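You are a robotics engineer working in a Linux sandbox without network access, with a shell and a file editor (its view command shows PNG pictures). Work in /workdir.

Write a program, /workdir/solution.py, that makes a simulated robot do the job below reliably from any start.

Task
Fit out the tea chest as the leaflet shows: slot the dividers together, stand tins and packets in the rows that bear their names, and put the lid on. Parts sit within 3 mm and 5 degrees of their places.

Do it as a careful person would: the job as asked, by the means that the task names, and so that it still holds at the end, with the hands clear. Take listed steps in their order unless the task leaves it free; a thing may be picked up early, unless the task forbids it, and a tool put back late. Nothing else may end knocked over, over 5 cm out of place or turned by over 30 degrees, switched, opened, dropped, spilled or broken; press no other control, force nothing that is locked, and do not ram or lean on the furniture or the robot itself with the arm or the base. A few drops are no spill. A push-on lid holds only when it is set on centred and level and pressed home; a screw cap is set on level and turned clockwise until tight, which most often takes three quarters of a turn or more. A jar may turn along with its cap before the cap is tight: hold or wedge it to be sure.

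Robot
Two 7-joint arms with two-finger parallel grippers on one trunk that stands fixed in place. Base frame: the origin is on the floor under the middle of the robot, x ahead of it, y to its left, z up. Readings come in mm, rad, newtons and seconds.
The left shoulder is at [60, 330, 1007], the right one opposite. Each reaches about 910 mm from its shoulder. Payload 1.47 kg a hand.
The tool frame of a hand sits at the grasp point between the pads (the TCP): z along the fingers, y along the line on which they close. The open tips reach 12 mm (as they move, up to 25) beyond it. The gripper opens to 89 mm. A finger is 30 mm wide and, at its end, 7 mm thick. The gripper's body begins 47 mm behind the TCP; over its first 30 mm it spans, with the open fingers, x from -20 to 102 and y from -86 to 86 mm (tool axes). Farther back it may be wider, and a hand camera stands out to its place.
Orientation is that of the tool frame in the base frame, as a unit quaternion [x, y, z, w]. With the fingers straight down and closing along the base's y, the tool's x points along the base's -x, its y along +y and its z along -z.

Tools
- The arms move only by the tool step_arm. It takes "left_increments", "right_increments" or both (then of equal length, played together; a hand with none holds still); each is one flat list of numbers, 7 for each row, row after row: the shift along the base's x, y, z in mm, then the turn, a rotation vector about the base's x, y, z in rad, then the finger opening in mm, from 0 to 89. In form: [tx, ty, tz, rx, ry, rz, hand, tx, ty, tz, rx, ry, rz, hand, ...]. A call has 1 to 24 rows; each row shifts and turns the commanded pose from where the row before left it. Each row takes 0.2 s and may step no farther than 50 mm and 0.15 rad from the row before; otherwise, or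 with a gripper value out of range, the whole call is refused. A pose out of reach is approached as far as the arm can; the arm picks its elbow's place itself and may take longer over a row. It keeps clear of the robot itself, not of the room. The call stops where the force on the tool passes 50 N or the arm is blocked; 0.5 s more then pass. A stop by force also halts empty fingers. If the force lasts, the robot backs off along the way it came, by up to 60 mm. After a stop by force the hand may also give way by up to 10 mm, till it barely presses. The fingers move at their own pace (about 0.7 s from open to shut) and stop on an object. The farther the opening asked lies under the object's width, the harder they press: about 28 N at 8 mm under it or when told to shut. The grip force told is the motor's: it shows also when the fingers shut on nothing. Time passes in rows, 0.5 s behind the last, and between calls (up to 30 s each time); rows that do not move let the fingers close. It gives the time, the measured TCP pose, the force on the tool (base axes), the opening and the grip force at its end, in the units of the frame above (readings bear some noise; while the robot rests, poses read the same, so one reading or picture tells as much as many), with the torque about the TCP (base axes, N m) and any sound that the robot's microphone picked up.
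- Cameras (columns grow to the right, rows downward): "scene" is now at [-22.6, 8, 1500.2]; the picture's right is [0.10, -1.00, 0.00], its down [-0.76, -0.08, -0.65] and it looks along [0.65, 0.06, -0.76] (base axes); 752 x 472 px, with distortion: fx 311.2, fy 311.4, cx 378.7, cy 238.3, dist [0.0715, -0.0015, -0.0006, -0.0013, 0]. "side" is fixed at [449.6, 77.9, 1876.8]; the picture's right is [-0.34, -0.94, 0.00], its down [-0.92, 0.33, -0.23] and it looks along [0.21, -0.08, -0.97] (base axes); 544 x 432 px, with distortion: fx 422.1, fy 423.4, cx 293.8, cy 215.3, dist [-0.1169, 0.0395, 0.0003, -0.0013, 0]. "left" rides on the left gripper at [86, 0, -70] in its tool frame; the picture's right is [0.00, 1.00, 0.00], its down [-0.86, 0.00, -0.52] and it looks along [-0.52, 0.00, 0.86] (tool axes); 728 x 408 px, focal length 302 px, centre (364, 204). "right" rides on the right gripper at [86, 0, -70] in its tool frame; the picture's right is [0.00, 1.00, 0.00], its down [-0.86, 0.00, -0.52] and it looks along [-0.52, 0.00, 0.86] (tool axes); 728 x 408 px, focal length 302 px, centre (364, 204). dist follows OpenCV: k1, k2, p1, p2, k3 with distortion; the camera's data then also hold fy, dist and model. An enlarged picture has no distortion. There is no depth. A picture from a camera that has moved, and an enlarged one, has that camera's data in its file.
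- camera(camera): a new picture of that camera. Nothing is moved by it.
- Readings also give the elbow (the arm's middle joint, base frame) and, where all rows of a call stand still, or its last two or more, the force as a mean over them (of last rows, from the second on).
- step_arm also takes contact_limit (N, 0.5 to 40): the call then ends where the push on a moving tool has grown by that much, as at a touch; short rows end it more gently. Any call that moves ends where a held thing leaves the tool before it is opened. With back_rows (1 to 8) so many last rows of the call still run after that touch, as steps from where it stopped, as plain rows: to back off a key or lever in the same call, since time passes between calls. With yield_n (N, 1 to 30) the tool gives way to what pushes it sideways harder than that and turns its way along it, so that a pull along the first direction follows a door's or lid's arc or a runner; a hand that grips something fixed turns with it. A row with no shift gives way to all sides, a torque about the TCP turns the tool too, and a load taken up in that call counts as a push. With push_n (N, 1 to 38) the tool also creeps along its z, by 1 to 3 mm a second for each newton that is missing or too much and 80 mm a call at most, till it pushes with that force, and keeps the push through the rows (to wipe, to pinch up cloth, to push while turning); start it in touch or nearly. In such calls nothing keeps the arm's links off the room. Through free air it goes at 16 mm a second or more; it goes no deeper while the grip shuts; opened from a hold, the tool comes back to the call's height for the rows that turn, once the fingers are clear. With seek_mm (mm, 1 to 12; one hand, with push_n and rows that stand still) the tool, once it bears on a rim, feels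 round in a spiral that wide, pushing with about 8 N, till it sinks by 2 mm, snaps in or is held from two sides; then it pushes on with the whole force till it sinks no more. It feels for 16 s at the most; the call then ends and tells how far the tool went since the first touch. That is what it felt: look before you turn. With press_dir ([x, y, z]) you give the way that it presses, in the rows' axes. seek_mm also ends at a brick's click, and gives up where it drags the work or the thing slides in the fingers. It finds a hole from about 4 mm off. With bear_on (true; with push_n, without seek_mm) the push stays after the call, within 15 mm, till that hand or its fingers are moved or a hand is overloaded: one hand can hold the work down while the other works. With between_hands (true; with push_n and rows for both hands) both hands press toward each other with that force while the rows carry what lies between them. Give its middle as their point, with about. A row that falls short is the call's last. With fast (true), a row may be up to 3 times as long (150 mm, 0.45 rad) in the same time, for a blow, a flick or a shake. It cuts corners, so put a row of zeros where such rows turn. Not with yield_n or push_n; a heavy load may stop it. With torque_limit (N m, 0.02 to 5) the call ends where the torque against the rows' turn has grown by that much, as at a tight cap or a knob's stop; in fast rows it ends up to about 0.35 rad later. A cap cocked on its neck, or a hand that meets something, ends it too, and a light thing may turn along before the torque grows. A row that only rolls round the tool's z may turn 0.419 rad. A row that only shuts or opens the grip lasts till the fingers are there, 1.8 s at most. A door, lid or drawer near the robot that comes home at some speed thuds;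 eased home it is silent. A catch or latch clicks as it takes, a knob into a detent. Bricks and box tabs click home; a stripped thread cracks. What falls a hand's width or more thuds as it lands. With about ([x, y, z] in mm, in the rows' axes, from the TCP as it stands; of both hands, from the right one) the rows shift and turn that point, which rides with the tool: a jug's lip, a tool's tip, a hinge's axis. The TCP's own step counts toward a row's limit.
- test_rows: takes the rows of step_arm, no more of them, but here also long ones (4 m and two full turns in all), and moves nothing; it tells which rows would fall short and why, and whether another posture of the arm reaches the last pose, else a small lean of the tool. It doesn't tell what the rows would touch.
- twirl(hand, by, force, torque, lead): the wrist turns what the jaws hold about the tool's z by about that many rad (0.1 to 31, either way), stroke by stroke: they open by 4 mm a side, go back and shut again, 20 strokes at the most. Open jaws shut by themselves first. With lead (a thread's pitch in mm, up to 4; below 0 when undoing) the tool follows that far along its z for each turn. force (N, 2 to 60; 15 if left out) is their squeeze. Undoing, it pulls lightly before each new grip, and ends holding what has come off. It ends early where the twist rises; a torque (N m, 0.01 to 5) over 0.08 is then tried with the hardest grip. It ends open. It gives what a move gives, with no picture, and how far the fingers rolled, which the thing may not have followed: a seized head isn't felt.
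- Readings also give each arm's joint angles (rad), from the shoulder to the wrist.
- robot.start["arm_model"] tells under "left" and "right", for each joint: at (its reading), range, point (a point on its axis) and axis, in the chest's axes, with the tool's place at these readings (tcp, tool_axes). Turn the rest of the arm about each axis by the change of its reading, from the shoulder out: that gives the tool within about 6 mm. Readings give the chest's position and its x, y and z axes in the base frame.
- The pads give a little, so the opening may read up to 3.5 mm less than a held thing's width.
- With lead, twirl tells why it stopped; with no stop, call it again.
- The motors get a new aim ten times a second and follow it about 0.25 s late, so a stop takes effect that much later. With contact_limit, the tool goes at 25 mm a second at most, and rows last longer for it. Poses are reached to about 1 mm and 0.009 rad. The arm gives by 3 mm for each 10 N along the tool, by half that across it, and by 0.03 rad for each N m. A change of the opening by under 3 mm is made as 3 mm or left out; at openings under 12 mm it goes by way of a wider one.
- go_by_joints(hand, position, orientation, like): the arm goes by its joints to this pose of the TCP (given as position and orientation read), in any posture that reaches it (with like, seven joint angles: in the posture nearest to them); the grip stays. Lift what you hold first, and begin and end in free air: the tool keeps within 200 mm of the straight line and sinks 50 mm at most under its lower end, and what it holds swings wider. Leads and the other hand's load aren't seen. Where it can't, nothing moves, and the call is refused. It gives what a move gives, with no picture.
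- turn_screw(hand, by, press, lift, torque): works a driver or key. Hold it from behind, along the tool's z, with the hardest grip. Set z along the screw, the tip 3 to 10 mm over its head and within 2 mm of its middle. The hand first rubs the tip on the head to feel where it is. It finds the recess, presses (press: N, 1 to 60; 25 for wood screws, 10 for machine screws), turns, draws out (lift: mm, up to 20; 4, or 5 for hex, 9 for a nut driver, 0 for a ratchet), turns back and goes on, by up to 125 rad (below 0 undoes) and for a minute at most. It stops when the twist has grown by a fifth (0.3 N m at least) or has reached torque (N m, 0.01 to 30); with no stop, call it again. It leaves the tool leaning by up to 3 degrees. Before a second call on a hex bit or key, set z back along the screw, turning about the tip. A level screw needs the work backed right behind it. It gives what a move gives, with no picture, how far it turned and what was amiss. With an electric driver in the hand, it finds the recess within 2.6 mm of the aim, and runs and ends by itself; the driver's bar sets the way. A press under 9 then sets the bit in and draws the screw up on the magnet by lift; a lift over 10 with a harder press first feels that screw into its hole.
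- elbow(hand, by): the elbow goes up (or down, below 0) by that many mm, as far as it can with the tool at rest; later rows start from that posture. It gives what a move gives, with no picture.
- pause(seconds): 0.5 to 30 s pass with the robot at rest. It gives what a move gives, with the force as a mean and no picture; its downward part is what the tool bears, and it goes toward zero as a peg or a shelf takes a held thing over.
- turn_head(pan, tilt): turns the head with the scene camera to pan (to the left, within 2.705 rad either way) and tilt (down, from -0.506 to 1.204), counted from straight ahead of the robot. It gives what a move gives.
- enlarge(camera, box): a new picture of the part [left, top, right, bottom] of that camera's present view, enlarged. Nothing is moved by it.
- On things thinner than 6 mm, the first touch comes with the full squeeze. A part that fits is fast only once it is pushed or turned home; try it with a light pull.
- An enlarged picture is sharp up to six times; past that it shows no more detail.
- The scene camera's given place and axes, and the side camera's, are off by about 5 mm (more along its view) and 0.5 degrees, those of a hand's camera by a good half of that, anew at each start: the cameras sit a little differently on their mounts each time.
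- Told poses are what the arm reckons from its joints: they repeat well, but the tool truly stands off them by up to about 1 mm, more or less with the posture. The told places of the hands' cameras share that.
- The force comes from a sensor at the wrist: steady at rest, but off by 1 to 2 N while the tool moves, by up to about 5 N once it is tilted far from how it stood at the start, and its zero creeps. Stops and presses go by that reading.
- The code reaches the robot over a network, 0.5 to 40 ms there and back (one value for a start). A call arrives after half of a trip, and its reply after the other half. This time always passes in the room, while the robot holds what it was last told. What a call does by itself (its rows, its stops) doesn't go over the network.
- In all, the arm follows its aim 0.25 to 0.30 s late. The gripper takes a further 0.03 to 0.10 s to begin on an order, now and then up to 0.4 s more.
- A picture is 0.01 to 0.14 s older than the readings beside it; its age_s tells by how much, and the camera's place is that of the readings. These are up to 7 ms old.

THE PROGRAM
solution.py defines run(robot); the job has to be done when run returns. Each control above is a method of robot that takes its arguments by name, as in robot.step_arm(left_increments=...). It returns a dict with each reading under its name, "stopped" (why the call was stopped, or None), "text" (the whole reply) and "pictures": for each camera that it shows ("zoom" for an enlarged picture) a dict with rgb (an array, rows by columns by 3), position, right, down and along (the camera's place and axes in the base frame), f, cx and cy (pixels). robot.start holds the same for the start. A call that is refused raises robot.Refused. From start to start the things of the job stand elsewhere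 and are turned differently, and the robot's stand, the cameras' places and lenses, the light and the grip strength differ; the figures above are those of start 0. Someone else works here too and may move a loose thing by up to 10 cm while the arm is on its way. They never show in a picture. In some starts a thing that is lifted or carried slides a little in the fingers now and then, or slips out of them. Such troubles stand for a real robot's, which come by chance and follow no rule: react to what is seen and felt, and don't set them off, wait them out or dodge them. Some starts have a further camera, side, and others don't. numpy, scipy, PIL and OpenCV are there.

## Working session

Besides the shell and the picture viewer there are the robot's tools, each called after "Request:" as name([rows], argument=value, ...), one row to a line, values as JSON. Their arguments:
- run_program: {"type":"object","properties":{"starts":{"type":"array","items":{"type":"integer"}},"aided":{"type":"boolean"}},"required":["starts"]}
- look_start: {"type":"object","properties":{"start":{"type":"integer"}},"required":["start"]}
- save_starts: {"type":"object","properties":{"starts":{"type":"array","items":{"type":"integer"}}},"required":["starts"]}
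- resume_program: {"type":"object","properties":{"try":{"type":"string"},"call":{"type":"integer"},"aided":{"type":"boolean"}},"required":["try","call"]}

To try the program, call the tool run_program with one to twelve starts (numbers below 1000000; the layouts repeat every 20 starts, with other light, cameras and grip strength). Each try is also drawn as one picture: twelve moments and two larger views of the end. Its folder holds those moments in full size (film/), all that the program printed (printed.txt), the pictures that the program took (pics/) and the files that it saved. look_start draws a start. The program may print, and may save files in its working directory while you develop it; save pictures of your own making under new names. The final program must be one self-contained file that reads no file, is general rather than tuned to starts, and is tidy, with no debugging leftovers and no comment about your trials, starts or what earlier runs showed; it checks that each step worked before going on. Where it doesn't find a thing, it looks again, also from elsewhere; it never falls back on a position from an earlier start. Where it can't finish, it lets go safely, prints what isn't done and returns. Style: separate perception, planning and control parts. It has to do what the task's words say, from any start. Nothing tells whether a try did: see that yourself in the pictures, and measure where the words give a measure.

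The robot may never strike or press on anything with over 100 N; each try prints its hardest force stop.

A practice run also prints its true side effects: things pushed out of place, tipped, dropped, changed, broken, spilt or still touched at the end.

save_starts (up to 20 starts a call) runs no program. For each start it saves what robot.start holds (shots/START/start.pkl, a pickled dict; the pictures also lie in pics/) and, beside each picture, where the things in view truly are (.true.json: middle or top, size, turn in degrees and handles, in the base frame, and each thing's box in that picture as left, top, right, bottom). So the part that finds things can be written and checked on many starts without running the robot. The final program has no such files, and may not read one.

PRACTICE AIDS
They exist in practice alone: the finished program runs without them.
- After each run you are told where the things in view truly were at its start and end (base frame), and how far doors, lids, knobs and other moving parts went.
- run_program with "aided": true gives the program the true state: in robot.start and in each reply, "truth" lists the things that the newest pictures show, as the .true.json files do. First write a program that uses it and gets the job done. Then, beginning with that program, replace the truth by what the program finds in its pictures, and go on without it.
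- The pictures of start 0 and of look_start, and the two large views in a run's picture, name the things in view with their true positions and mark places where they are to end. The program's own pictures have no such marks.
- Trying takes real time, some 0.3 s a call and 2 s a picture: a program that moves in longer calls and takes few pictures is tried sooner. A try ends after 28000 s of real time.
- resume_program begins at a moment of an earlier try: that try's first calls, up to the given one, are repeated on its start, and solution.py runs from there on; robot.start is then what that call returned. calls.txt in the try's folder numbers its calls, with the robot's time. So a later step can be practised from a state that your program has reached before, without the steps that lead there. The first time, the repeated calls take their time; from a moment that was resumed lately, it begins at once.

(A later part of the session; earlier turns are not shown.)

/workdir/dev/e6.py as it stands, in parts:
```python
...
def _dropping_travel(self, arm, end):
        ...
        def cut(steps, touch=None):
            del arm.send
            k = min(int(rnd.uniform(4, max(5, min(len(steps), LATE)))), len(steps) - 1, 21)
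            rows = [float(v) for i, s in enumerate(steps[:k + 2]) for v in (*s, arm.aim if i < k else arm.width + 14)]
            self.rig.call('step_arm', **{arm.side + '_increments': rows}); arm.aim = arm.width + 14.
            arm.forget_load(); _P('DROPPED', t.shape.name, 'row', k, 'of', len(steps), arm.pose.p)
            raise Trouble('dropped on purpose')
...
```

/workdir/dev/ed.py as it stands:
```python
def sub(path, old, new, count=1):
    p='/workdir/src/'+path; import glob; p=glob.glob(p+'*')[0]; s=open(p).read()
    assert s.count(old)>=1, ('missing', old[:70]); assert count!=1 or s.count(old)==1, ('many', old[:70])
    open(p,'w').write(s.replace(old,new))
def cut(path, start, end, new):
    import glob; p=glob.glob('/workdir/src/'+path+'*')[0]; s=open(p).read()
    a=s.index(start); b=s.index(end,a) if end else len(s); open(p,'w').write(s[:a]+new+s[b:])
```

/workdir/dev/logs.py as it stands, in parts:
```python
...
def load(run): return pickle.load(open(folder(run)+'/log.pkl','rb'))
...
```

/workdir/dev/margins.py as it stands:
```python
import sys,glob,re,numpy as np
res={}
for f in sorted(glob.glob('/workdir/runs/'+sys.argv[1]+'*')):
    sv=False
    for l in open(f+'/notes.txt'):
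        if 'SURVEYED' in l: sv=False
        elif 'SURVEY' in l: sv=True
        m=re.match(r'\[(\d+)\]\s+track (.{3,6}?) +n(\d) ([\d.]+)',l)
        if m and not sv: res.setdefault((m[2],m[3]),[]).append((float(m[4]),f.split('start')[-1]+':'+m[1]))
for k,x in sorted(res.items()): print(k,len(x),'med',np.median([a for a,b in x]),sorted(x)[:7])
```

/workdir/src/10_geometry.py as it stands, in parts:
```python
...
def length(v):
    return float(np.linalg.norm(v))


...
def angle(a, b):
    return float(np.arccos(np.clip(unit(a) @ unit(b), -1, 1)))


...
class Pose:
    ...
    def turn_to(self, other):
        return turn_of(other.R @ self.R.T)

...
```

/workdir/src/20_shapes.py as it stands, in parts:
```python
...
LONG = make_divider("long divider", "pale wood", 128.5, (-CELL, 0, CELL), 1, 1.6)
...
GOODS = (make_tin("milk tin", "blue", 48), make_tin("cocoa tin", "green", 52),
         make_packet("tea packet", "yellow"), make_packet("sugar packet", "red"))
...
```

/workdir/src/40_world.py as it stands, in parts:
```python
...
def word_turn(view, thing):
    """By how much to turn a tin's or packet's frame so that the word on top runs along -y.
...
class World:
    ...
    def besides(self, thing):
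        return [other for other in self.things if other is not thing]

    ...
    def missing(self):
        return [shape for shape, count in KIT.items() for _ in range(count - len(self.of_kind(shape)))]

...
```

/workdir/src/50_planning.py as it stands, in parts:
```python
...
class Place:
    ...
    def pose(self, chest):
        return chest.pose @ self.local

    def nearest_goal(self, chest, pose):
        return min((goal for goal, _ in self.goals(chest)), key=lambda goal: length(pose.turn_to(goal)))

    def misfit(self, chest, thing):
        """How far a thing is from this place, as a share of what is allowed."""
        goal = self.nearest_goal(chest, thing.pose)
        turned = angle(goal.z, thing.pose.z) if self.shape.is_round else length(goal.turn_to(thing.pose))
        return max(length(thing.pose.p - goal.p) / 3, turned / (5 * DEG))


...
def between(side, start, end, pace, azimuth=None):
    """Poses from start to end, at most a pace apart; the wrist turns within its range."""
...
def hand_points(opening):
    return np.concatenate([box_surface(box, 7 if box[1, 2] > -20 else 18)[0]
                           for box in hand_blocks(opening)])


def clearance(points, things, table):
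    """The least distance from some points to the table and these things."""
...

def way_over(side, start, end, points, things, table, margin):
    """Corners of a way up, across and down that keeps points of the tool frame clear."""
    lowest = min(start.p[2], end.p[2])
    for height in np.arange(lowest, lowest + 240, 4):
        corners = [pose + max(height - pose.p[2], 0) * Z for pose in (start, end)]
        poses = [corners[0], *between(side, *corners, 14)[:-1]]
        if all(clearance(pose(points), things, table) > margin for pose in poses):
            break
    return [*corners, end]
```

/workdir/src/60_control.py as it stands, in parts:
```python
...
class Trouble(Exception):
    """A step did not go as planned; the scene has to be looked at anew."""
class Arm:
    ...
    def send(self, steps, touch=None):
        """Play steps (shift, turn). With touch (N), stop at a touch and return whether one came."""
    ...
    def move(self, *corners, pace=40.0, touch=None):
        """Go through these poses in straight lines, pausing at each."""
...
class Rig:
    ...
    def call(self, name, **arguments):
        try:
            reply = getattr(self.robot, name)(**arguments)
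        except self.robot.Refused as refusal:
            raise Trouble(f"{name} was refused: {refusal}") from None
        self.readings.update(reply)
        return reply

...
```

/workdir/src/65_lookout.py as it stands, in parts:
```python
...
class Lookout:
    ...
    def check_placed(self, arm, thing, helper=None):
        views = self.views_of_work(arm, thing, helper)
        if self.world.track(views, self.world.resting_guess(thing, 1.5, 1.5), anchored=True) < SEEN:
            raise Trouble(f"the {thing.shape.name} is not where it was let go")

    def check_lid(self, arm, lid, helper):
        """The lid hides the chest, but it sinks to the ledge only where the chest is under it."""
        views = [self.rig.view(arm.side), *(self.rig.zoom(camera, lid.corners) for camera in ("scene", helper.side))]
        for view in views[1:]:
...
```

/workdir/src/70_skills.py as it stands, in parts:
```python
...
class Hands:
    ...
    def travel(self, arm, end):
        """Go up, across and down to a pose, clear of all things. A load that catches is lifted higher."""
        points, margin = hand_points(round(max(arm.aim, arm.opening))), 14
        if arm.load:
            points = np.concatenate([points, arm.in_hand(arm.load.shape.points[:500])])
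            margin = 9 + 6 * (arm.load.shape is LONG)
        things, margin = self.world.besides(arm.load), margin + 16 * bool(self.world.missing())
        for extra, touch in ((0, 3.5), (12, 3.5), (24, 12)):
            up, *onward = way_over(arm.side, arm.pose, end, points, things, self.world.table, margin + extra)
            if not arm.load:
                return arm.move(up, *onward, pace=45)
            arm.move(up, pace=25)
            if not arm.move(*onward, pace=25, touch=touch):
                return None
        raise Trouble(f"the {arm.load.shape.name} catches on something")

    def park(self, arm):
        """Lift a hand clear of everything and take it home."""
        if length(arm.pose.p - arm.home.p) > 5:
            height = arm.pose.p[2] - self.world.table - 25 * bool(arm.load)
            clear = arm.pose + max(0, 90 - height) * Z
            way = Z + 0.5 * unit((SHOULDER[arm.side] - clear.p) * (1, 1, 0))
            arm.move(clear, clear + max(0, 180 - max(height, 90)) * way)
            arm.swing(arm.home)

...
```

```bash
cd /workdir; sed -n '/^class World/,$p' src/40_world.py
```

```text
class World:
    """What is known of the chest and the parts round it."""

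    def __init__(self, chest):
        self.chest, self.things, self.rows = chest, [chest], None
        self.table = chest.pose.p[2]
        self.homes = []                 # the things as they stood at first
        self.misses = []                # tool poses at which a grasp has failed

    def besides(self, thing):
        return [other for other in self.things if other is not thing]

    def of_kind(self, shape):
        return [thing for thing in self.things if thing.shape is shape]

    def missing(self):
        return [shape for shape, count in KIT.items() for _ in range(count - len(self.of_kind(shape)))]

    def in_chest(self, thing):
        return bool((abs(self.chest.pose.local(thing.pose.p)[:2]) < OUTER).all()) and not thing.held

    def astray(self, thing):
        """Whether a thing is anywhere but upright on the table."""
        return self.in_chest(thing) or not self.level(thing)

    def uncovered(self):
        return any(not self.astray(lid) for lid in self.of_kind(LID))

    def forget(self, thing):
        self.things = self.besides(thing)

    def score(self, views, thing):
        return Scorer(views, thing.shape, self.besides(thing)).of(thing.pose)

    def shows(self, views, thing):
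        """The share of a thing's edge points that these views can show, summed over them."""
        scorer = Scorer(views, thing.shape, self.besides(thing))
        return scorer.sums(thing.pose.p[None], thing.pose.R[None], 1.0)[1, 0] / min(300, len(thing.shape.points))

    def sight_chest(self, view, calibrated=True):
        """Where one view alone sees the chest, or None."""
        seen, others = Thing(CHEST, self.chest.pose), self.besides(self.chest)
        scorer, found = Scorer([view], CHEST, others), {}

        def try_out(guess, draws):
            search(scorer, guess, draws=draws)
            fit([view], [guess], others + [seen])
            found[seen.pose] = scorer.of(seen.pose)

        for spread in (2.5,) if calibrated else (20, 10):
            try_out(Guess(seen, (spread, spread, min(spread, 10)), (0, 0, spread / 9)), int(300 * spread))
        first = max(found, key=found.get)
        sight = first.p - view.pose.p
        # The chest's many parallel edges match in part at slightly wrong distances as well.
        for share in () if calibrated else np.linspace(-0.03, 0.03, 8):
            seen.pose = first + share * sight
            try_out(Guess(seen, (1.5, 1.5, length(sight) / 300), 0.6, axes_from(sight, X)), 500)
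        return max(found, key=found.get) if max(found.values()) >= SEEN else None

    def register(self, view, seen):
        """Move a view's camera so that the chest, which it sees at some pose, is where it belongs."""
        view.move_to(self.chest.pose @ seen.inverse() @ view.pose)

    def calibrate(self, views):
        """Place the chest on the table and correct the cameras' mounts. Gives the views used."""
        self.chest.pose.p[2] = self.table
        seen = {view: self.sight_chest(view, calibrated=False) for view in views}
        used = [view for view in views if seen[view]]
        if not used:
            return []
        weights = [length(seen[view].p - view.pose.p) ** -2 for view in used]
        p, x = np.average([(seen[view].p, seen[view].x) for view in used], 0, weights)
        self.chest.pose = level_pose((*p[:2], self.table), heading(x))
        mounts = {view.mount: [other for other in used if other.mount is view.mount] for view in used}
        for mount, own in mounts.items():
            for view in own:
                self.register(view, seen[view])
            shared = np.mean([view.slack.value for view in own], 0)
            mount.set(mount.value + shared)
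            for view in own:
                view.slack.value, view.slack.sigma = view.slack.value - shared, Slack(0.35, 0.04).sigma
        fit(used, [Guess(self.chest, (20, 20, 0.05), (0, 0, 3))], [self.chest], list(mounts),
            (1.5, 1.5, 1.2, 1, 0.8, 0.6, 0.6))
        for mount, own in mounts.items():
            self.balance(mount, own)
        return [view for view in used if self.score([view], self.chest) >= SEEN]

    def balance(self, mount, views):
        """Undo a camera's colour cast, by the board round the chest."""
        outline = rectangle(*np.add(OUTER, 14))
        ring = np.concatenate([np.linspace(a, b, 30) for a, b in zip(outline, np.roll(outline, 1, 0))])
        points, seen = self.chest.pose(np.column_stack([ring, np.zeros(len(ring))])), []
        for view in views:
            pixels, eye = view.project(points), view.pose.p
            clear = ray_entry(eye, points - eye, [self.chest.solid] + view.robot_solids) > 1
            seen += list(view.sample(view.image, pixels[None])[0, clear & view.inside(pixels)] + 1)
        if len(seen) > 20:
            tint = np.median([colour / colour[1] for colour in seen], 0)
            mount.gains = np.float32(np.clip(BOARD_TINT / tint, 0.75, 1.3))

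    def align(self, views):
        """Shift each of these views a little, so that it agrees with the known things."""
        for view in views:
            view.slack = Slack(1.5, 0.2)
        fit(views, [Guess(thing, 0.01, 0.01) for thing in self.things if thing.shape is not HOLDER],
            self.things, windows=(3, 2.5, 2, 1.5, 1, 0.7))
        for view in views:
            view.fix()

    def read_rows(self, view):
        """Which goods each row is marked for."""
        along = np.linspace(-0.8, 0.8, 9) * STRIP[1]
        pixels = view.project(self.chest.pose([[(STRIP[0], y + d, RIM) for d in along] for y in ROWS]))
        share = {shape: view.sample(np.float32(view.mask(shape.colour)), pixels).mean(1) for shape in GOODS}
        self.rows = max(itertools.permutations(GOODS),
                        key=lambda order: sum(share[shape][i] for i, shape in enumerate(order)))

    def floor_under(self, thing):
        if thing.shape in KIT and self.in_chest(thing):
            return self.chest.pose.p[2] + (LEDGE if thing.shape is LID else FLOOR)
        return self.table

    def level(self, thing):
        """Set a thing that nearly stands on the table or in the chest exactly so. Tells if it does."""
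        pose, z = thing.pose, self.floor_under(thing) + rest_height(thing.shape, np.eye(3))
        if abs(pose.p[2] - z) > 2.5 or (1 - pose.z[2] ** 2) * thing.shape.radius ** 2 > 4 or pose.z[2] < 0:
            return False
        thing.pose = level_pose((*pose.p[:2], z), heading(pose.x))
        return True

    def resting_guess(self, thing, shift, turning):
        """A guess for a thing that is not held: level things only slide and turn."""
        if thing.shape in DIVIDERS and self.in_chest(thing) and thing.pose.z[2] > 0.98:
            return Guess(thing, (0.4, 0.6, shift), (2, turning, 0.3), thing.pose.R)
        if not self.level(thing):
            return self.free_guess(thing, shift, turning)
        if thing.shape is LID and self.in_chest(thing):
            return Guess(thing, shift, 0.7)
        return Guess(thing, (shift, shift, 0.3), (0, 0, 0 if thing.shape.is_round else turning))

    @staticmethod
    def free_guess(thing, shift, turning):
        own = (10 if thing.shape in DIVIDERS else turning, turning, 0 if thing.shape.is_round else turning)
        return Guess(thing, shift, own, thing.pose.R)

    def chest_guess(self, shift, turning, without=None):
        contents = [t for t in self.besides(without) if t.shape in KIT and self.in_chest(t)]
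        guess = Guess(self.chest, (shift, shift, 0.5), (0, 0, turning), riders=contents)
        guess.prior = guess.prior + (self.table - guess.prior.p[2]) * Z
        guess.value[2] = self.chest.pose.p[2] - self.table
        return guess

    def track(self, views, guess, anchored=False, least=SEEN):
        """Find a thing near its known pose; where it is not seen the pose stays as it was.

        Anchored, the chest is fitted along with it, so the two agree closely.
        """
        thing = guess.thing
        scorer = Scorer(views, thing.shape, self.besides(thing))
        parts = {part: Scorer(views, part.shape, self.besides(part)) for part in guess.riders if part.seated}
        guesses = [guess, self.chest_guess(1, 0.2, thing)] if anchored else [guess]
        unknowns = guesses + [view.slack for view in views]
        things = self.things + [thing] * (thing not in self.things)
        before = [unknown.value for unknown in unknowns]
        best, best_score = before, 0.0
        for searching in (False, True):
            if searching:
                search(scorer, guess, draws=600 if thing.shape in GOODS else 1500)
            fit(views, guesses, things)
            if thing.shape in DIVIDERS and slide_along(scorer, guess):
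                fit(views, guesses, things)
            score = scorer.of(thing.pose, sum(own.counts(part.pose) for part, own in parts.items()))
            if score > best_score + 0.02:
                best, best_score = [unknown.value for unknown in unknowns], score
            for unknown, value in zip(unknowns, before):
                unknown.set(value)
        for unknown, value in zip(unknowns, best if best_score >= least else before):
            unknown.set(value)
        return best_score

    def move_chest(self, pose):
        """Take the chest, with what stands in it, to be at another pose."""
        self.chest_guess(0, 0).set(np.r_[(pose.p - self.chest.pose.p)[:2], 0, 0, 0, self.chest.pose.turn_to(pose)[2]])

    def track_chest(self, views):
        """Follow the chest, and with it what stands in it. Tells whether it was seen."""
        score = self.track(views, self.chest_guess(1.5, 0.5))
        if score < WELL_SEEN:
            score = max(score, self.track(views, self.chest_guess(7, 2.3), least=max(SEEN, score + 0.04)))
        return score >= SEEN

    def confirm(self, views, thing):
        """Check a thing against new views, and forget it if it has moved much or is gone."""
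        known = thing.pose
        if self.shows(views, thing) < 0.2:
            return
        score = self.track(views, self.resting_guess(thing, 2, 1))
        moved = length(thing.pose.p - known.p)
        if score < SEEN or moved > 5:
            self.forget(thing)
        elif not self.level(thing) or (moved < 1.6 and length(known.turn_to(thing.pose)) < 2 * DEG):
            thing.pose = known

    def overlaps(self, thing):
        """Whether a thing would take up the room of a known one."""
        depth = 3.5 if thing.shape in GOODS else 0.5
        return any((a.distance(b.pose(b.shape.core)) < -depth).mean() > 0.06
                   for other in self.besides(thing) if other.shape is not HOLDER
                   for a, b in ((other, thing), (thing, other)))

    def rests(self, thing):
        """Whether a thing touches the table or a known thing, rather than hanging in the air."""
        points = thing.pose(thing.shape.points)
        gaps = [other.distance(points).min() for other in self.besides(thing)]
        return min(points[:, 2].min() - self.table, *gaps) < 3.5

    def candidates(self, scorer, any_way_up):
        """Likely poses of a missing shape anywhere in a scorer's views."""
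        views, shape = scorer.views, scorer.shape
        wanted = self.missing().count(shape)
        floors = self.table + np.arange(0, 57 if any_way_up else 1, 8)

        def best_of(found, count):
            if not found:
                return []
            p, R = map(np.array, zip(*found))
            best = [Pose(p[i], R[i]) for i in best_apart(p, scorer(p, R, 4.5, 120), 10 * count, 14, R)]
            return [pose for pose in best if shape in GOODS or not self.overlaps(Thing(shape, pose + 2 * Z))][:count]

        if shape not in GOODS and any_way_up:
            rolls = range(-18, 19, 3) if shape is LID else range(0, 360, 15)
            lines = lines_in_space(views, self.table, self.things)
            return best_of(poses_along(shape, lines, rolls, floors), 2 * wanted + 3)
        if shape not in GOODS:
            top = self.table + rest_height(shape, np.eye(3)) + shape.half[2]
            lines = [line for view in views for line in new_lines(view, top, self.things)]
            return best_of(poses_along(shape, lines, [0], floors), 2 * wanted + 5)
        points, votes = colour_spots(views, shape, floors, self.things)
        poses = []
        for i in best_apart(points, votes, 2 * wanted + 1, 30):
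            near = np.linalg.norm(points - points[i], axis=1) < 22
            spots = points[near][best_apart(points[near], votes[near], 80 if any_way_up else 40, 6 if any_way_up else 3)]
            poses += best_of(list(itertools.product(spots, attitudes(shape, any_way_up))), 1 + any_way_up)
        return poses

    def rate(self, scorer, pose, any_way_up):
        """Fit a new thing near a pose. Gives its score and the thing."""
        views, shape = scorer.views, scorer.shape
        thing = Thing(shape, pose)
        guess = (self.free_guess if any_way_up else self.resting_guess)(
            thing, 4, 8 if shape in GOODS else 3 if any_way_up else 0.8)
        self.track(views, guess, least=0)
        in_view = np.any([view.inside(view.project(thing.pose(shape.points))) for view in views], 0).mean()
        return scorer.of(thing.pose) * (in_view > 0.7), thing

    def find(self, views, shape, any_way_up):
        """Add the missing things of a kind: those that stand upright on the table, or all."""
        if shape not in self.missing():
            return
        scorer = NewScorer(views, shape, self.things)
        rated = [self.rate(scorer, pose, free) for free in {False, any_way_up} for pose in self.candidates(scorer, free)]
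        if any_way_up and rated and shape is not LID:
            p, scores = np.array([t.pose.p for _, t in rated]), np.array([score for score, _ in rated])
            for i in best_apart(p, scores, self.missing().count(shape) + 1, 30):
                rated += [self.rate(scorer, rated[i][1].pose @ flip, True)
                          for flip in (Pose(), *flips(shape)) if scores[i] > 0.3]
        for score, thing in sorted(rated, key=lambda pair: -pair[0]):
            if score > SEEN and shape in self.missing() and self.rests(thing) and not self.overlaps(thing):
                if self.level(thing) and shape in GOODS:
                    # Till its word is read, it is taken to face as nearly as it can like the chest.
                    step, turned = (1 if shape.is_round else 90) * DEG, self.chest.pose.turn_to(thing.pose)[2]
                    thing.pose = thing.pose.turned(-step * round(turned / step) * Z)
                self.things.append(thing)

    def note_layout(self):
        """Remember where the parts stand at first, and add the blocks that hold the dividers."""
        self.homes = [Thing(t.shape, t.pose) for t in self.things if t.shape in KIT and not self.astray(t)]
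        for home in [t for t in self.homes if t.shape in DIVIDERS]:
            x = home.shape.half[0] - 27
            self.things += [Thing(HOLDER, home.pose @ Pose((side * x, 0, -9))) for side in (-1, 1)]
```

```bash
cd /workdir; cat > /tmp/e1.py <<'E'
exec(open('/workdir/dev/ed.py').read())
cut('70','''        """Go up, across and down to a pose, clear of all things.''','''    def park(self''','''        """Go up, across and down to a pose, clear of all things. A load that catches is lifted higher."""
        points, margin = hand_points(round(max(arm.aim, arm.opening))), 14
        if arm.load:
            points = np.concatenate([points, arm.in_hand(arm.load.shape.points[:500])])
            margin = 9 + 6 * (arm.load.shape is LONG)
        things, margin = self.world.besides(arm.load), margin + 16 * bool(self.world.missing())
        for extra in (0, 15, 30):
            up, *onward = way_over(arm.side, arm.pose, end, points, things, self.world.table, margin + extra)
            if arm.load:
                arm.move(up, pace=25)
                caught = arm.move(*onward, pace=25, touch=3.5)
            else:
                caught = arm.move(up, *onward, pace=45)
            if not caught:
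                return
        raise Trouble(f"the {arm.load.shape.name} catches on something")

''')
cut('50','''def way_over(''',None,'''def way_over(side, start, end, points, things, table, margin):
    """Corners of a way up, across and down that keeps points of the tool frame clear.

    A long way also passes over any tin or packet that has been moved since it was seen.
    """
    lowest = min(start.p[2], end.p[2])
    if length((end.p - start.p)[:2]) > 40:
        table += max(2 * shape.half[2] for shape in GOODS) - 3
    for height in np.arange(lowest, lowest + 240, 4):
        corners = [pose + max(height - pose.p[2], 0) * Z for pose in (start, end)]
        poses = [corners[0], *between(side, *corners, 14)[:-1]]
        if all(clearance(pose(points), things, table) > margin for pose in poses):
            break
    return [*corners, end]
''')
sub('50','''        goal = self.nearest_goal(chest, thing.pose)
        turned = angle(goal.z, thing.pose.z) if self.shape.is_round else length(goal.turn_to(thing.pose))
''','''        face_front = self.shape in GOODS and self.attempts < 3
        goal = self.pose(chest) if face_front else self.nearest_goal(chest, thing.pose)
        any_turn = self.shape.is_round and not face_front
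        turned = angle(goal.z, thing.pose.z) if any_turn else length(goal.turn_to(thing.pose))
''')
sub('65','''            raise Trouble(f"the {thing.shape.name} is not where it was let go")

    def check_lid''','''            raise Trouble(f"the {thing.shape.name} is not where it was let go")
        if thing.shape.is_round:
            thing.pose = thing.pose.turned((word_turn(views[0], thing) or 0) * thing.pose.z)

    def check_lid''')
E
python3 /tmp/e1.py; ./mk
```

```text
2449 solution.py
```

Request:
run_program(starts=[146,150,151,152,153,154,155,156], aided=true)

```text
start 146: the program ran to its end; ended at 906 s after 548 calls; force stops 0; side effects: none; picture: runs/031_start146/film.png
truly, at the start (base frame, mm): milk tin middle [769.0, -160.0, 752.0], turned -90.0 degrees; milk tin middle [684.0, -312.0, 752.0], turned -90.0 degrees; milk tin middle [599.0, -160.0, 752.0], turned -90.0 degrees; cocoa tin middle [769.0, -236.0, 754.0], turned -90.0 degrees; cocoa tin middle [684.0, -388.0, 754.0], turned -90.0 degrees; cocoa tin middle [599.0, -236.0, 754.0], turned -90.0 degrees; tea packet middle [769.0, -312.0, 753.0], turned -90.0 degrees; tea packet middle [684.0, -160.0, 753.0], turned -90.0 degrees; tea packet middle [599.0, -312.0, 753.0], turned -90.0 degrees; sugar packet middle [769.0, -388.0, 753.0], turned -90.0 degrees; sugar packet middle [684.0, -236.0, 753.0], turned -90.0 degrees; sugar packet middle [599.0, -388.0, 753.0], turned -90.0 degrees; long divider middle [819.0, 40.0, 742.0], turned -90.0 degrees; long divider middle [859.0, 40.0, 742.0], turned -90.0 degrees; short divider middle [558.0, 345.0, 742.0], turned -90.0 degrees; short divider middle [594.0, 345.0, 742.0], turned -90.0 degrees
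truly, at the end (base frame, mm): milk tin middle [670.0, 139.0, 760.0], turned -89.0 degrees; milk tin middle [605.0, 139.0, 760.0], turned -90.0 degrees; milk tin middle [735.0, 139.0, 760.0], turned -90.0 degrees; cocoa tin middle [736.0, 72.0, 762.0], turned -90.0 degrees; cocoa tin middle [604.0, 72.0, 762.0], turned -92.0 degrees; cocoa tin middle [670.0, 72.0, 762.0], turned -90.0 degrees; tea packet middle [604.0, 6.0, 761.0], turned -90.0 degrees; tea packet middle [737.0, 7.0, 761.0], turned -90.0 degrees; tea packet middle [670.0, 7.0, 761.0], turned -90.0 degrees; sugar packet middle [603.0, -60.0, 761.0], turned -90.0 degrees; sugar packet middle [735.0, -60.0, 761.0], turned -90.0 degrees; sugar packet middle [669.0, -61.0, 761.0], turned -90.0 degrees; long divider middle [637.0, 39.0, 750.0], turned -90.0 degrees; long divider middle [703.0, 39.0, 750.0], turned -90.0 degrees; short divider middle [670.0, 39.0, 750.0], turned -180.0 degrees; short divider middle [670.0, -26.0, 750.0], turned -180.0 degrees
Looking again: the milk tin slipped out of the fingers.
Looking again: the cocoa tin slipped out of the fingers.
The tea chest is fitted out.
calls 549 pics 114 cpu 128 sim 905.5

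start 150: the program ran to its end; ended at 827 s after 501 calls; force stops 0; side effects: none; picture: runs/031_start150/film.png
truly, at the start (base frame, mm): milk tin middle [769.0, -160.0, 752.0], turned -90.0 degrees; milk tin middle [684.0, -312.0, 752.0], turned -90.0 degrees; milk tin middle [599.0, -160.0, 752.0], turned -90.0 degrees; cocoa tin middle [769.0, -236.0, 754.0], turned -90.0 degrees; cocoa tin middle [684.0, -388.0, 754.0], turned -90.0 degrees; cocoa tin middle [599.0, -236.0, 754.0], turned -90.0 degrees; tea packet middle [769.0, -312.0, 753.0], turned -90.0 degrees; tea packet middle [684.0, -160.0, 753.0], turned -90.0 degrees; tea packet middle [599.0, -312.0, 753.0], turned -90.0 degrees; sugar packet middle [769.0, -388.0, 753.0], turned -90.0 degrees; sugar packet middle [684.0, -236.0, 753.0], turned -90.0 degrees; sugar packet middle [599.0, -388.0, 753.0], turned -90.0 degrees; long divider middle [819.0, 40.0, 742.0], turned -90.0 degrees; long divider middle [859.0, 40.0, 742.0], turned -90.0 degrees; short divider middle [558.0, 345.0, 742.0], turned -90.0 degrees; short divider middle [594.0, 345.0, 742.0], turned -90.0 degrees
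truly, at the end (base frame, mm): milk tin middle [670.0, 139.0, 760.0], turned -90.0 degrees; milk tin middle [604.0, 140.0, 760.0], turned -89.0 degrees; milk tin middle [735.0, 139.0, 760.0], turned -90.0 degrees; cocoa tin middle [736.0, 73.0, 762.0], turned -90.0 degrees; cocoa tin middle [603.0, 74.0, 762.0], turned -90.0 degrees; cocoa tin middle [670.0, 72.0, 762.0], turned -90.0 degrees; tea packet middle [604.0, 7.0, 761.0], turned -90.0 degrees; tea packet middle [735.0, 7.0, 761.0], turned -90.0 degrees; tea packet middle [669.0, 7.0, 761.0], turned -90.0 degrees; sugar packet middle [603.0, -60.0, 761.0], turned -90.0 degrees; sugar packet middle [735.0, -59.0, 761.0], turned -90.0 degrees; sugar packet middle [670.0, -58.0, 761.0], turned -90.0 degrees; long divider middle [637.0, 40.0, 750.0], turned -90.0 degrees; long divider middle [703.0, 40.0, 750.0], turned -90.0 degrees; short divider middle [670.0, 40.0, 750.0], turned -179.0 degrees; short divider middle [670.0, -26.0, 750.0], turned -180.0 degrees
The tea chest is fitted out.
calls 502 pics 94 cpu 91 sim 827.5

start 151: the program ran to its end; ended at 810 s after 499 calls; force stops 0; side effects: none; picture: runs/031_start151/film.png
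truly, at the start (base frame, mm): milk tin middle [769.0, -160.0, 752.0], turned -90.0 degrees; milk tin middle [684.0, -312.0, 752.0], turned -90.0 degrees; milk tin middle [599.0, -160.0, 752.0], turned -90.0 degrees; cocoa tin middle [769.0, -236.0, 754.0], turned -90.0 degrees; cocoa tin middle [684.0, -388.0, 754.0], turned -90.0 degrees; cocoa tin middle [599.0, -236.0, 754.0], turned -90.0 degrees; tea packet middle [769.0, -312.0, 753.0], turned -90.0 degrees; tea packet middle [684.0, -160.0, 753.0], turned -90.0 degrees; tea packet middle [599.0, -312.0, 753.0], turned -90.0 degrees; sugar packet middle [769.0, -388.0, 753.0], turned -90.0 degrees; sugar packet middle [684.0, -236.0, 753.0], turned -90.0 degrees; sugar packet middle [599.0, -388.0, 753.0], turned -90.0 degrees; long divider middle [819.0, 40.0, 742.0], turned -90.0 degrees; long divider middle [859.0, 40.0, 742.0], turned -90.0 degrees; short divider middle [558.0, 345.0, 742.0], turned -90.0 degrees; short divider middle [594.0, 345.0, 742.0], turned -90.0 degrees
truly, at the end (base frame, mm): milk tin middle [671.0, 138.0, 760.0], turned -89.0 degrees; milk tin middle [604.0, 139.0, 760.0], turned -89.0 degrees; milk tin middle [736.0, 137.0, 760.0], turned -90.0 degrees; cocoa tin middle [736.0, 72.0, 762.0], turned -92.0 degrees; cocoa tin middle [603.0, 71.0, 762.0], turned -90.0 degrees; cocoa tin middle [670.0, 72.0, 762.0], turned -91.0 degrees; tea packet middle [604.0, 5.0, 761.0], turned -90.0 degrees; tea packet middle [736.0, 6.0, 761.0], turned -90.0 degrees; tea packet middle [670.0, 6.0, 761.0], turned -90.0 degrees; sugar packet middle [604.0, -60.0, 761.0], turned -90.0 degrees; sugar packet middle [736.0, -60.0, 761.0], turned -90.0 degrees; sugar packet middle [670.0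, -59.0, 761.0], turned -90.0 degrees; long divider middle [637.0, 39.0, 750.0], turned -90.0 degrees; long divider middle [703.0, 39.0, 750.0], turned -90.0 degrees; short divider middle [670.0, 39.0, 750.0], turned 180.0 degrees; short divider middle [670.0, -27.0, 750.0], turned -180.0 degrees
The tea chest is fitted out.
calls 500 pics 94 cpu 92 sim 809.6

start 152: the program ran to its end; ended at 823 s after 500 calls; force stops 0; side effects: none; picture: runs/031_start152/film.png
truly, at the start (base frame, mm): milk tin middle [769.0, -160.0, 752.0], turned -90.0 degrees; milk tin middle [684.0, -312.0, 752.0], turned -90.0 degrees; milk tin middle [599.0, -160.0, 752.0], turned -90.0 degrees; cocoa tin middle [769.0, -236.0, 754.0], turned -90.0 degrees; cocoa tin middle [684.0, -388.0, 754.0], turned -90.0 degrees; cocoa tin middle [599.0, -236.0, 754.0], turned -90.0 degrees; tea packet middle [769.0, -312.0, 753.0], turned -90.0 degrees; tea packet middle [684.0, -160.0, 753.0], turned -90.0 degrees; tea packet middle [599.0, -312.0, 753.0], turned -90.0 degrees; sugar packet middle [769.0, -388.0, 753.0], turned -90.0 degrees; sugar packet middle [684.0, -236.0, 753.0], turned -90.0 degrees; sugar packet middle [599.0, -388.0, 753.0], turned -90.0 degrees; long divider middle [819.0, 40.0, 742.0], turned -90.0 degrees; long divider middle [859.0, 40.0, 742.0], turned -90.0 degrees; short divider middle [558.0, 345.0, 742.0], turned -90.0 degrees; short divider middle [594.0, 345.0, 742.0], turned -90.0 degrees
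truly, at the end (base frame, mm): milk tin middle [670.0, 139.0, 760.0], turned -90.0 degrees; milk tin middle [604.0, 139.0, 760.0], turned -90.0 degrees; milk tin middle [736.0, 139.0, 760.0], turned -90.0 degrees; cocoa tin middle [736.0, 73.0, 762.0], turned -90.0 degrees; cocoa tin middle [604.0, 73.0, 762.0], turned -90.0 degrees; cocoa tin middle [669.0, 73.0, 762.0], turned -90.0 degrees; tea packet middle [604.0, 7.0, 761.0], turned -90.0 degrees; tea packet middle [736.0, 7.0, 761.0], turned -90.0 degrees; tea packet middle [669.0, 7.0, 761.0], turned -90.0 degrees; sugar packet middle [603.0, -59.0, 761.0], turned -90.0 degrees; sugar packet middle [736.0, -59.0, 761.0], turned -90.0 degrees; sugar packet middle [669.0, -59.0, 761.0], turned -90.0 degrees; long divider middle [637.0, 40.0, 750.0], turned -90.0 degrees; long divider middle [703.0, 40.0, 750.0], turned -90.0 degrees; short divider middle [670.0, 40.0, 750.0], turned -180.0 degrees; short divider middle [669.0, -27.0, 750.0], turned 180.0 degrees
The tea chest is fitted out.
calls 501 pics 94 cpu 90 sim 823.2

start 153: the program ran to its end; ended at 860 s after 530 calls; force stops 0; side effects: none; picture: runs/031_start153/film.png
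truly, at the start (base frame, mm): milk tin middle [769.0, -160.0, 752.0], turned -90.0 degrees; milk tin middle [684.0, -312.0, 752.0], turned -90.0 degrees; milk tin middle [599.0, -160.0, 752.0], turned -90.0 degrees; cocoa tin middle [769.0, -236.0, 754.0], turned -90.0 degrees; cocoa tin middle [684.0, -388.0, 754.0], turned -90.0 degrees; cocoa tin middle [599.0, -236.0, 754.0], turned -90.0 degrees; tea packet middle [769.0, -312.0, 753.0], turned -90.0 degrees; tea packet middle [684.0, -160.0, 753.0], turned -90.0 degrees; tea packet middle [599.0, -312.0, 753.0], turned -90.0 degrees; sugar packet middle [769.0, -388.0, 753.0], turned -90.0 degrees; sugar packet middle [684.0, -236.0, 753.0], turned -90.0 degrees; sugar packet middle [599.0, -388.0, 753.0], turned -90.0 degrees; long divider middle [819.0, 40.0, 742.0], turned -90.0 degrees; long divider middle [859.0, 40.0, 742.0], turned -90.0 degrees; short divider middle [558.0, 345.0, 742.0], turned -90.0 degrees; short divider middle [594.0, 345.0, 742.0], turned -90.0 degrees
truly, at the end (base frame, mm): milk tin middle [670.0, 138.0, 760.0], turned -90.0 degrees; milk tin middle [604.0, 139.0, 760.0], turned -90.0 degrees; milk tin middle [735.0, 137.0, 760.0], turned -89.0 degrees; cocoa tin middle [736.0, 72.0, 762.0], turned -90.0 degrees; cocoa tin middle [605.0, 73.0, 762.0], turned -90.0 degrees; cocoa tin middle [670.0, 72.0, 762.0], turned -90.0 degrees; tea packet middle [604.0, 6.0, 761.0], turned -90.0 degrees; tea packet middle [735.0, 7.0, 761.0], turned -90.0 degrees; tea packet middle [669.0, 6.0, 761.0], turned -90.0 degrees; sugar packet middle [603.0, -59.0, 761.0], turned -91.0 degrees; sugar packet middle [735.0, -59.0, 761.0], turned -90.0 degrees; sugar packet middle [668.0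, -60.0, 761.0], turned -90.0 degrees; long divider middle [637.0, 39.0, 750.0], turned -90.0 degrees; long divider middle [703.0, 39.0, 750.0], turned -90.0 degrees; short divider middle [670.0, 39.0, 750.0], turned 180.0 degrees; short divider middle [670.0, -27.0, 750.0], turned -180.0 degrees
Looking again: the cocoa tin slipped out of the fingers.
The tea chest is fitted out.
calls 531 pics 105 cpu 112 sim 859.7

start 154: the program ran to its end; ended at 816 s after 495 calls; force stops 0; side effects: none; picture: runs/031_start154/film.png
truly, at the start (base frame, mm): milk tin middle [769.0, -160.0, 752.0], turned -90.0 degrees; milk tin middle [684.0, -312.0, 752.0], turned -90.0 degrees; milk tin middle [599.0, -160.0, 752.0], turned -90.0 degrees; cocoa tin middle [769.0, -236.0, 754.0], turned -90.0 degrees; cocoa tin middle [684.0, -388.0, 754.0], turned -90.0 degrees; cocoa tin middle [599.0, -236.0, 754.0], turned -90.0 degrees; tea packet middle [769.0, -312.0, 753.0], turned -90.0 degrees; tea packet middle [684.0, -160.0, 753.0], turned -90.0 degrees; tea packet middle [599.0, -312.0, 753.0], turned -90.0 degrees; sugar packet middle [769.0, -388.0, 753.0], turned -90.0 degrees; sugar packet middle [684.0, -236.0, 753.0], turned -90.0 degrees; sugar packet middle [599.0, -388.0, 753.0], turned -90.0 degrees; long divider middle [819.0, 40.0, 742.0], turned -90.0 degrees; long divider middle [859.0, 40.0, 742.0], turned -90.0 degrees; short divider middle [558.0, 345.0, 742.0], turned -90.0 degrees; short divider middle [594.0, 345.0, 742.0], turned -90.0 degrees
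truly, at the end (base frame, mm): milk tin middle [671.0, 138.0, 760.0], turned -89.0 degrees; milk tin middle [604.0, 139.0, 760.0], turned -91.0 degrees; milk tin middle [737.0, 139.0, 760.0], turned -89.0 degrees; cocoa tin middle [736.0, 73.0, 762.0], turned -91.0 degrees; cocoa tin middle [604.0, 72.0, 762.0], turned -91.0 degrees; cocoa tin middle [670.0, 73.0, 762.0], turned -91.0 degrees; tea packet middle [604.0, 7.0, 761.0], turned -90.0 degrees; tea packet middle [736.0, 6.0, 761.0], turned -90.0 degrees; tea packet middle [670.0, 6.0, 761.0], turned -90.0 degrees; sugar packet middle [604.0, -59.0, 761.0], turned -90.0 degrees; sugar packet middle [735.0, -60.0, 761.0], turned -90.0 degrees; sugar packet middle [670.0, -59.0, 761.0], turned -90.0 degrees; long divider middle [637.0, 40.0, 750.0], turned -90.0 degrees; long divider middle [703.0, 40.0, 750.0], turned -90.0 degrees; short divider middle [670.0, 40.0, 750.0], turned -180.0 degrees; short divider middle [670.0, -27.0, 750.0], turned -180.0 degrees
The tea chest is fitted out.
calls 496 pics 94 cpu 88 sim 815.5

start 155: the program ran to its end; ended at 835 s after 502 calls; force stops 0; side effects: none; picture: runs/031_start155/film.png
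truly, at the start (base frame, mm): milk tin middle [769.0, -160.0, 752.0], turned -90.0 degrees; milk tin middle [684.0, -312.0, 752.0], turned -90.0 degrees; milk tin middle [599.0, -160.0, 752.0], turned -90.0 degrees; cocoa tin middle [769.0, -236.0, 754.0], turned -90.0 degrees; cocoa tin middle [684.0, -388.0, 754.0], turned -90.0 degrees; cocoa tin middle [599.0, -236.0, 754.0], turned -90.0 degrees; tea packet middle [769.0, -312.0, 753.0], turned -90.0 degrees; tea packet middle [684.0, -160.0, 753.0], turned -90.0 degrees; tea packet middle [599.0, -312.0, 753.0], turned -90.0 degrees; sugar packet middle [769.0, -388.0, 753.0], turned -90.0 degrees; sugar packet middle [684.0, -236.0, 753.0], turned -90.0 degrees; sugar packet middle [599.0, -388.0, 753.0], turned -90.0 degrees; long divider middle [819.0, 40.0, 742.0], turned -90.0 degrees; long divider middle [859.0, 40.0, 742.0], turned -90.0 degrees; short divider middle [558.0, 345.0, 742.0], turned -90.0 degrees; short divider middle [594.0, 345.0, 742.0], turned -90.0 degrees
truly, at the end (base frame, mm): milk tin middle [670.0, 139.0, 760.0], turned -90.0 degrees; milk tin middle [603.0, 140.0, 760.0], turned -90.0 degrees; milk tin middle [736.0, 138.0, 760.0], turned -90.0 degrees; cocoa tin middle [737.0, 72.0, 762.0], turned -89.0 degrees; cocoa tin middle [603.0, 73.0, 762.0], turned -90.0 degrees; cocoa tin middle [669.0, 73.0, 762.0], turned -90.0 degrees; tea packet middle [603.0, 7.0, 761.0], turned -90.0 degrees; tea packet middle [736.0, 7.0, 761.0], turned -90.0 degrees; tea packet middle [670.0, 7.0, 761.0], turned -90.0 degrees; sugar packet middle [604.0, -59.0, 761.0], turned -90.0 degrees; sugar packet middle [735.0, -59.0, 761.0], turned -90.0 degrees; sugar packet middle [670.0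, -59.0, 761.0], turned -90.0 degrees; long divider middle [636.0, 39.0, 750.0], turned -90.0 degrees; long divider middle [702.0, 40.0, 750.0], turned -90.0 degrees; short divider middle [670.0, 39.0, 750.0], turned -180.0 degrees; short divider middle [670.0, -27.0, 750.0], turned -180.0 degrees
The tea chest is fitted out.
calls 503 pics 94 cpu 93 sim 835.5

start 156: the program ran to its end; ended at 869 s after 516 calls; force stops 0; side effects: none; picture: runs/031_start156/film.png
truly, at the start (base frame, mm): milk tin middle [769.0, -160.0, 752.0], turned -90.0 degrees; milk tin middle [684.0, -312.0, 752.0], turned -90.0 degrees; milk tin middle [599.0, -160.0, 752.0], turned -90.0 degrees; cocoa tin middle [769.0, -236.0, 754.0], turned -90.0 degrees; cocoa tin middle [684.0, -388.0, 754.0], turned -90.0 degrees; cocoa tin middle [599.0, -236.0, 754.0], turned -90.0 degrees; tea packet middle [769.0, -312.0, 753.0], turned -90.0 degrees; tea packet middle [684.0, -160.0, 753.0], turned -90.0 degrees; tea packet middle [599.0, -312.0, 753.0], turned -90.0 degrees; sugar packet middle [769.0, -388.0, 753.0], turned -90.0 degrees; sugar packet middle [684.0, -236.0, 753.0], turned -90.0 degrees; sugar packet middle [599.0, -388.0, 753.0], turned -90.0 degrees; long divider middle [819.0, 40.0, 742.0], turned -90.0 degrees; long divider middle [859.0, 40.0, 742.0], turned -90.0 degrees; short divider middle [558.0, 345.0, 742.0], turned -90.0 degrees; short divider middle [594.0, 345.0, 742.0], turned -90.0 degrees
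truly, at the end (base frame, mm): milk tin middle [670.0, 138.0, 760.0], turned -90.0 degrees; milk tin middle [604.0, 139.0, 760.0], turned -90.0 degrees; milk tin middle [735.0, 138.0, 760.0], turned -90.0 degrees; cocoa tin middle [736.0, 73.0, 762.0], turned -89.0 degrees; cocoa tin middle [670.0, 72.0, 762.0], turned -91.0 degrees; cocoa tin middle [604.0, 73.0, 762.0], turned -90.0 degrees; tea packet middle [603.0, 6.0, 761.0], turned -90.0 degrees; tea packet middle [736.0, 6.0, 761.0], turned -90.0 degrees; tea packet middle [670.0, 6.0, 761.0], turned -90.0 degrees; sugar packet middle [603.0, -60.0, 761.0], turned -90.0 degrees; sugar packet middle [735.0, -59.0, 761.0], turned -90.0 degrees; sugar packet middle [669.0, -59.0, 761.0], turned -90.0 degrees; long divider middle [637.0, 39.0, 750.0], turned -90.0 degrees; long divider middle [703.0, 39.0, 750.0], turned -90.0 degrees; short divider middle [670.0, 40.0, 750.0], turned -180.0 degrees; short divider middle [669.0, -27.0, 750.0], turned -180.0 degrees
Looking again: the fingers missed the cocoa tin.
The tea chest is fitted out.
calls 517 pics 104 cpu 149 sim 868.8
```

```bash
cd /workdir; for s in 146 153 156; do echo == $s; ./ev 031_start$s 3; done; n=$(grep -m1 TROUBLE runs/031_start156/notes.txt | sed 's/\[\([0-9]*\).*/\1/'); ./nt 031_start156 $((n-8)) $n; python3 dev/margins.py 031 | tail -20
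```

```text
== 146
[306] TROUBLE the milk tin slipped out of the fingers
[323] FOUND milk tin [686 -296 751] yaw 0 up [0 0] | [0 0 0] yaw -86 tilt 0
[323] PLAN milk tin [686 -296 751] yaw 0 up [0 0] right cost 9 w 47 op 53 toolz [7 7 -99] -> place [604 138 759] yaw -0 up [-0 0]
[338] FILLED milk tin misfit 0.4
[373] TROUBLE the cocoa tin slipped out of the fingers
[390] FOUND cocoa tin [683 -384 753] yaw -0 up [0 0] | [1 0 0] yaw -91 tilt 0
[390] PLAN cocoa tin [683 -384 753] yaw -0 up [0 0] right cost 3 w 47 op 64 toolz [10 -2 -99] -> place [604 72 761] yaw -0 up [-0 0]
[406] FILLED cocoa tin misfit 0.42
== 153
[358] TROUBLE the cocoa tin slipped out of the fingers
[375] FOUND cocoa tin [689 -349 754] yaw 0 up [0 0] | [1 -0 -0] yaw -104 tilt 0
[375] PLAN cocoa tin [689 -349 754] yaw 0 up [0 0] right cost 0 w 47 op 64 toolz [10 0 -99] -> place [603 73 762] yaw -0 up [-0 0]
[377] PLAN cocoa tin [690 -348 754] yaw -14 up [0 0] right cost 1 w 47 op 64 toolz [10 -2 -99] -> place [603 73 762] yaw -0 up [-0 0]
== 156
[334] TROUBLE the fingers missed the cocoa tin
[351] FOUND cocoa tin [597 -237 754] yaw 0 up [0 0] | [1 1 -0] yaw -90 tilt 0
[351] FOUND tea packet [615 -180 753] yaw -3 up [0 0] | [1 1 -0] yaw -93 tilt 0
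[351] PLAN cocoa tin [682 -389 754] yaw 0 up [0 0] right cost 0 w 47 op 64 toolz [10 0 -99] -> place [668 71 762] yaw -0 up [0 0]
[366] FILLED cocoa tin misfit 0.25
[326] r t490 n1 [0. -0. -0.5] -> [731. 71.2 799. ] F [0. 0.1 -0.7] op 46.8 [734.8 70.5 767.2] yaw -0.6 up [0.3 0.1] | [1.2 2.5 -0.2] yaw -90.0 tilt 2
[327] r t492 n5 [0.1 -0.1 -8.5] -> [731.5 71.8 794.4] F [0.1 0.1 0.2] op 46.8 TOUCH [735.7 71.1 762.6] yaw -0.0 up [-0.3 0.2] | [1.3 1.9 0.4] yaw -90.0 tilt 2
[328] r t493 n1 [0. 0. 0.] -> [731.5 71.8 794.4] F [-0.1 0. 0. ] op 53.6 
[329] r t494 n3 [0. 0. 32.6] -> [730.5 71.6 826.9] F [0.1 0.2 -0.1] op 53.6 
[330] track chest n1 0.69 [668.8 37.8 727.7] yaw -0.2 up [0. -0.] d [-0.2 0.1 -0.5] [-0. 0. 0.] 
[330] track cocoa n1 0.77 [736. 71.4 761.8] yaw -0.2 up [0. -0.] d [1. 0.8 0.2] [0. 0. -0.] | [0. 1.6 0.2] yaw -89.0 tilt 0
[330] FILLED cocoa tin misfit 0.44
[330] PLAN cocoa tin [597.9 -237.2 754.2] yaw -0.0 up [0. 0.] right cost 0 w 47.0 op 64 toolz [10.5 -0. -99.5] -> place [669. 70.8 761.7] yaw -0.2 up [0. -0.] cpu 64
[331] r t498 n12 [-133.1 -308.8 -17.4] -> [598.6 -237.3 809.9] F [0.6 0. 0.3] op 63.6 
[332] track cocoa n1 0.88 [598.5 -237.2 754.2] yaw -0.0 up [-0. -0.] d [0.6 -0. 0.1] [0. -0. 0.] | [0.5 1.2 -0.2] yaw -90.0 tilt 0
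[332] approach True
[333] r t500 n6 [-0.6 0.1 -26.7] -> [598.5 -236.3 797.6] F [0.1 -0.2 0.9] op 63.6 TOUCH 
[334] r t501 n2 [-0.5 -0.9 12. ] -> [597.4 -237.9 809. ] F [0. 0.3 0. ] op 63.6 
[334] TROUBLE the fingers missed the cocoa tin
('chest', '1') 314 med 0.72 [(0.56, '150:416'), (0.57, '150:416'), (0.59, '155:418'), (0.59, '155:418'), (0.61, '146:516'), (0.61, '150:424'), (0.61, '155:273')]
('cocoa', '1') 76 med 0.85 [(0.59, '150:344'), (0.63, '153:351'), (0.63, '156:366'), (0.65, '150:358'), (0.65, '155:344'), (0.67, '151:339'), (0.68, '156:381')]
('lid', '1') 8 med 0.69 [(0.65, '146:508'), (0.67, '156:479'), (0.68, '150:465'), (0.69, '151:460'), (0.69, '154:460'), (0.7, '153:492'), (0.7, '155:463')]
('lid', '2') 6 med 0.8 [(0.79, '155:477'), (0.8, '150:478'), (0.8, '153:506'), (0.8, '156:493'), (0.81, '151:474'), (0.85, '152:476')]
('lid', '3') 18 med 0.84 [(0.8, '153:502'), (0.8, '155:473'), (0.81, '154:469'), (0.82, '150:474'), (0.82, '150:497'), (0.82, '151:470'), (0.82, '156:489')]
('long d', '1') 16 med 0.73 [(0.59, '155:75'), (0.6, '146:76'), (0.63, '151:75'), (0.65, '154:75'), (0.66, '153:78'), (0.66, '156:74'), (0.71, '155:27')]
('long d', '3') 32 med 0.755 [(0.69, '151:121'), (0.7, '150:88'), (0.7, '153:125'), (0.7, '156:89'), (0.71, '155:121'), (0.72, '150:119'), (0.72, '152:128')]
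('milk t', '1') 73 med 0.84 [(0.61, '155:296'), (0.62, '150:297'), (0.64, '155:279'), (0.66, '153:304'), (0.66, '154:295'), (0.69, '146:281'), (0.69, '156:299')]
('short', '1') 24 med 0.8 [(0.74, '155:217'), (0.75, '150:215'), (0.76, '146:218'), (0.76, '153:225'), (0.76, '154:214'), (0.77, '151:124'), (0.77, '155:124')]
('short', '3') 48 med 0.705 [(0.62, '150:228'), (0.63, '155:184'), (0.64, '152:177'), (0.64, '153:173'), (0.64, '155:169'), (0.64, '155:215'), (0.64, '155:230')]
('sugar', '1') 72 med 0.87 [(0.69, '150:441'), (0.71, '151:436'), (0.72, '153:485'), (0.73, '150:424'), (0.73, '150:458'), (0.74, '151:453'), (0.74, '152:423')]
('tea pa', '1') 72 med 0.86 [(0.59, '155:376'), (0.6, '153:410'), (0.65, '156:395'), (0.68, '150:375'), (0.72, '146:421'), (0.73, '154:373'), (0.75, '153:425')]
```

```bash
cd /workdir; python3 - <<'E'
s=open('dev/e6.py').read()
s=s.replace("""            del arm.send
            k = min(int(rnd.uniform(4, max(5, min(len(steps), LATE)))), len(steps) - 1, 21)
            rows = [float(v) for i, s in enumerate(steps[:k + 2]) for v in (*s, arm.aim if i < k else arm.width + 14)]
            self.rig.call('step_arm', **{arm.side + '_increments': rows}); arm.aim = arm.width + 14.
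""","""            if touch is None: return send(steps)
            del arm.send
            k = min(int(rnd.uniform(0, min(len(steps), LATE))), len(steps) - 1, 21)
            part = [*steps[:k], steps[k] * rnd.uniform(.05, 1), steps[k] * .2]
            rows = [float(v) for i, s in enumerate(part) for v in (*s, arm.aim if i <= k else arm.width + 14)]
            self.rig.call('step_arm', **{arm.side + '_increments': rows}, contact_limit=touch); arm.aim = arm.width + 14.
""")
open('dev/e6.py','w').write(s)
E
./mkd 0.1 0.45 0.6 8
```

```text
2449 solution.py
```

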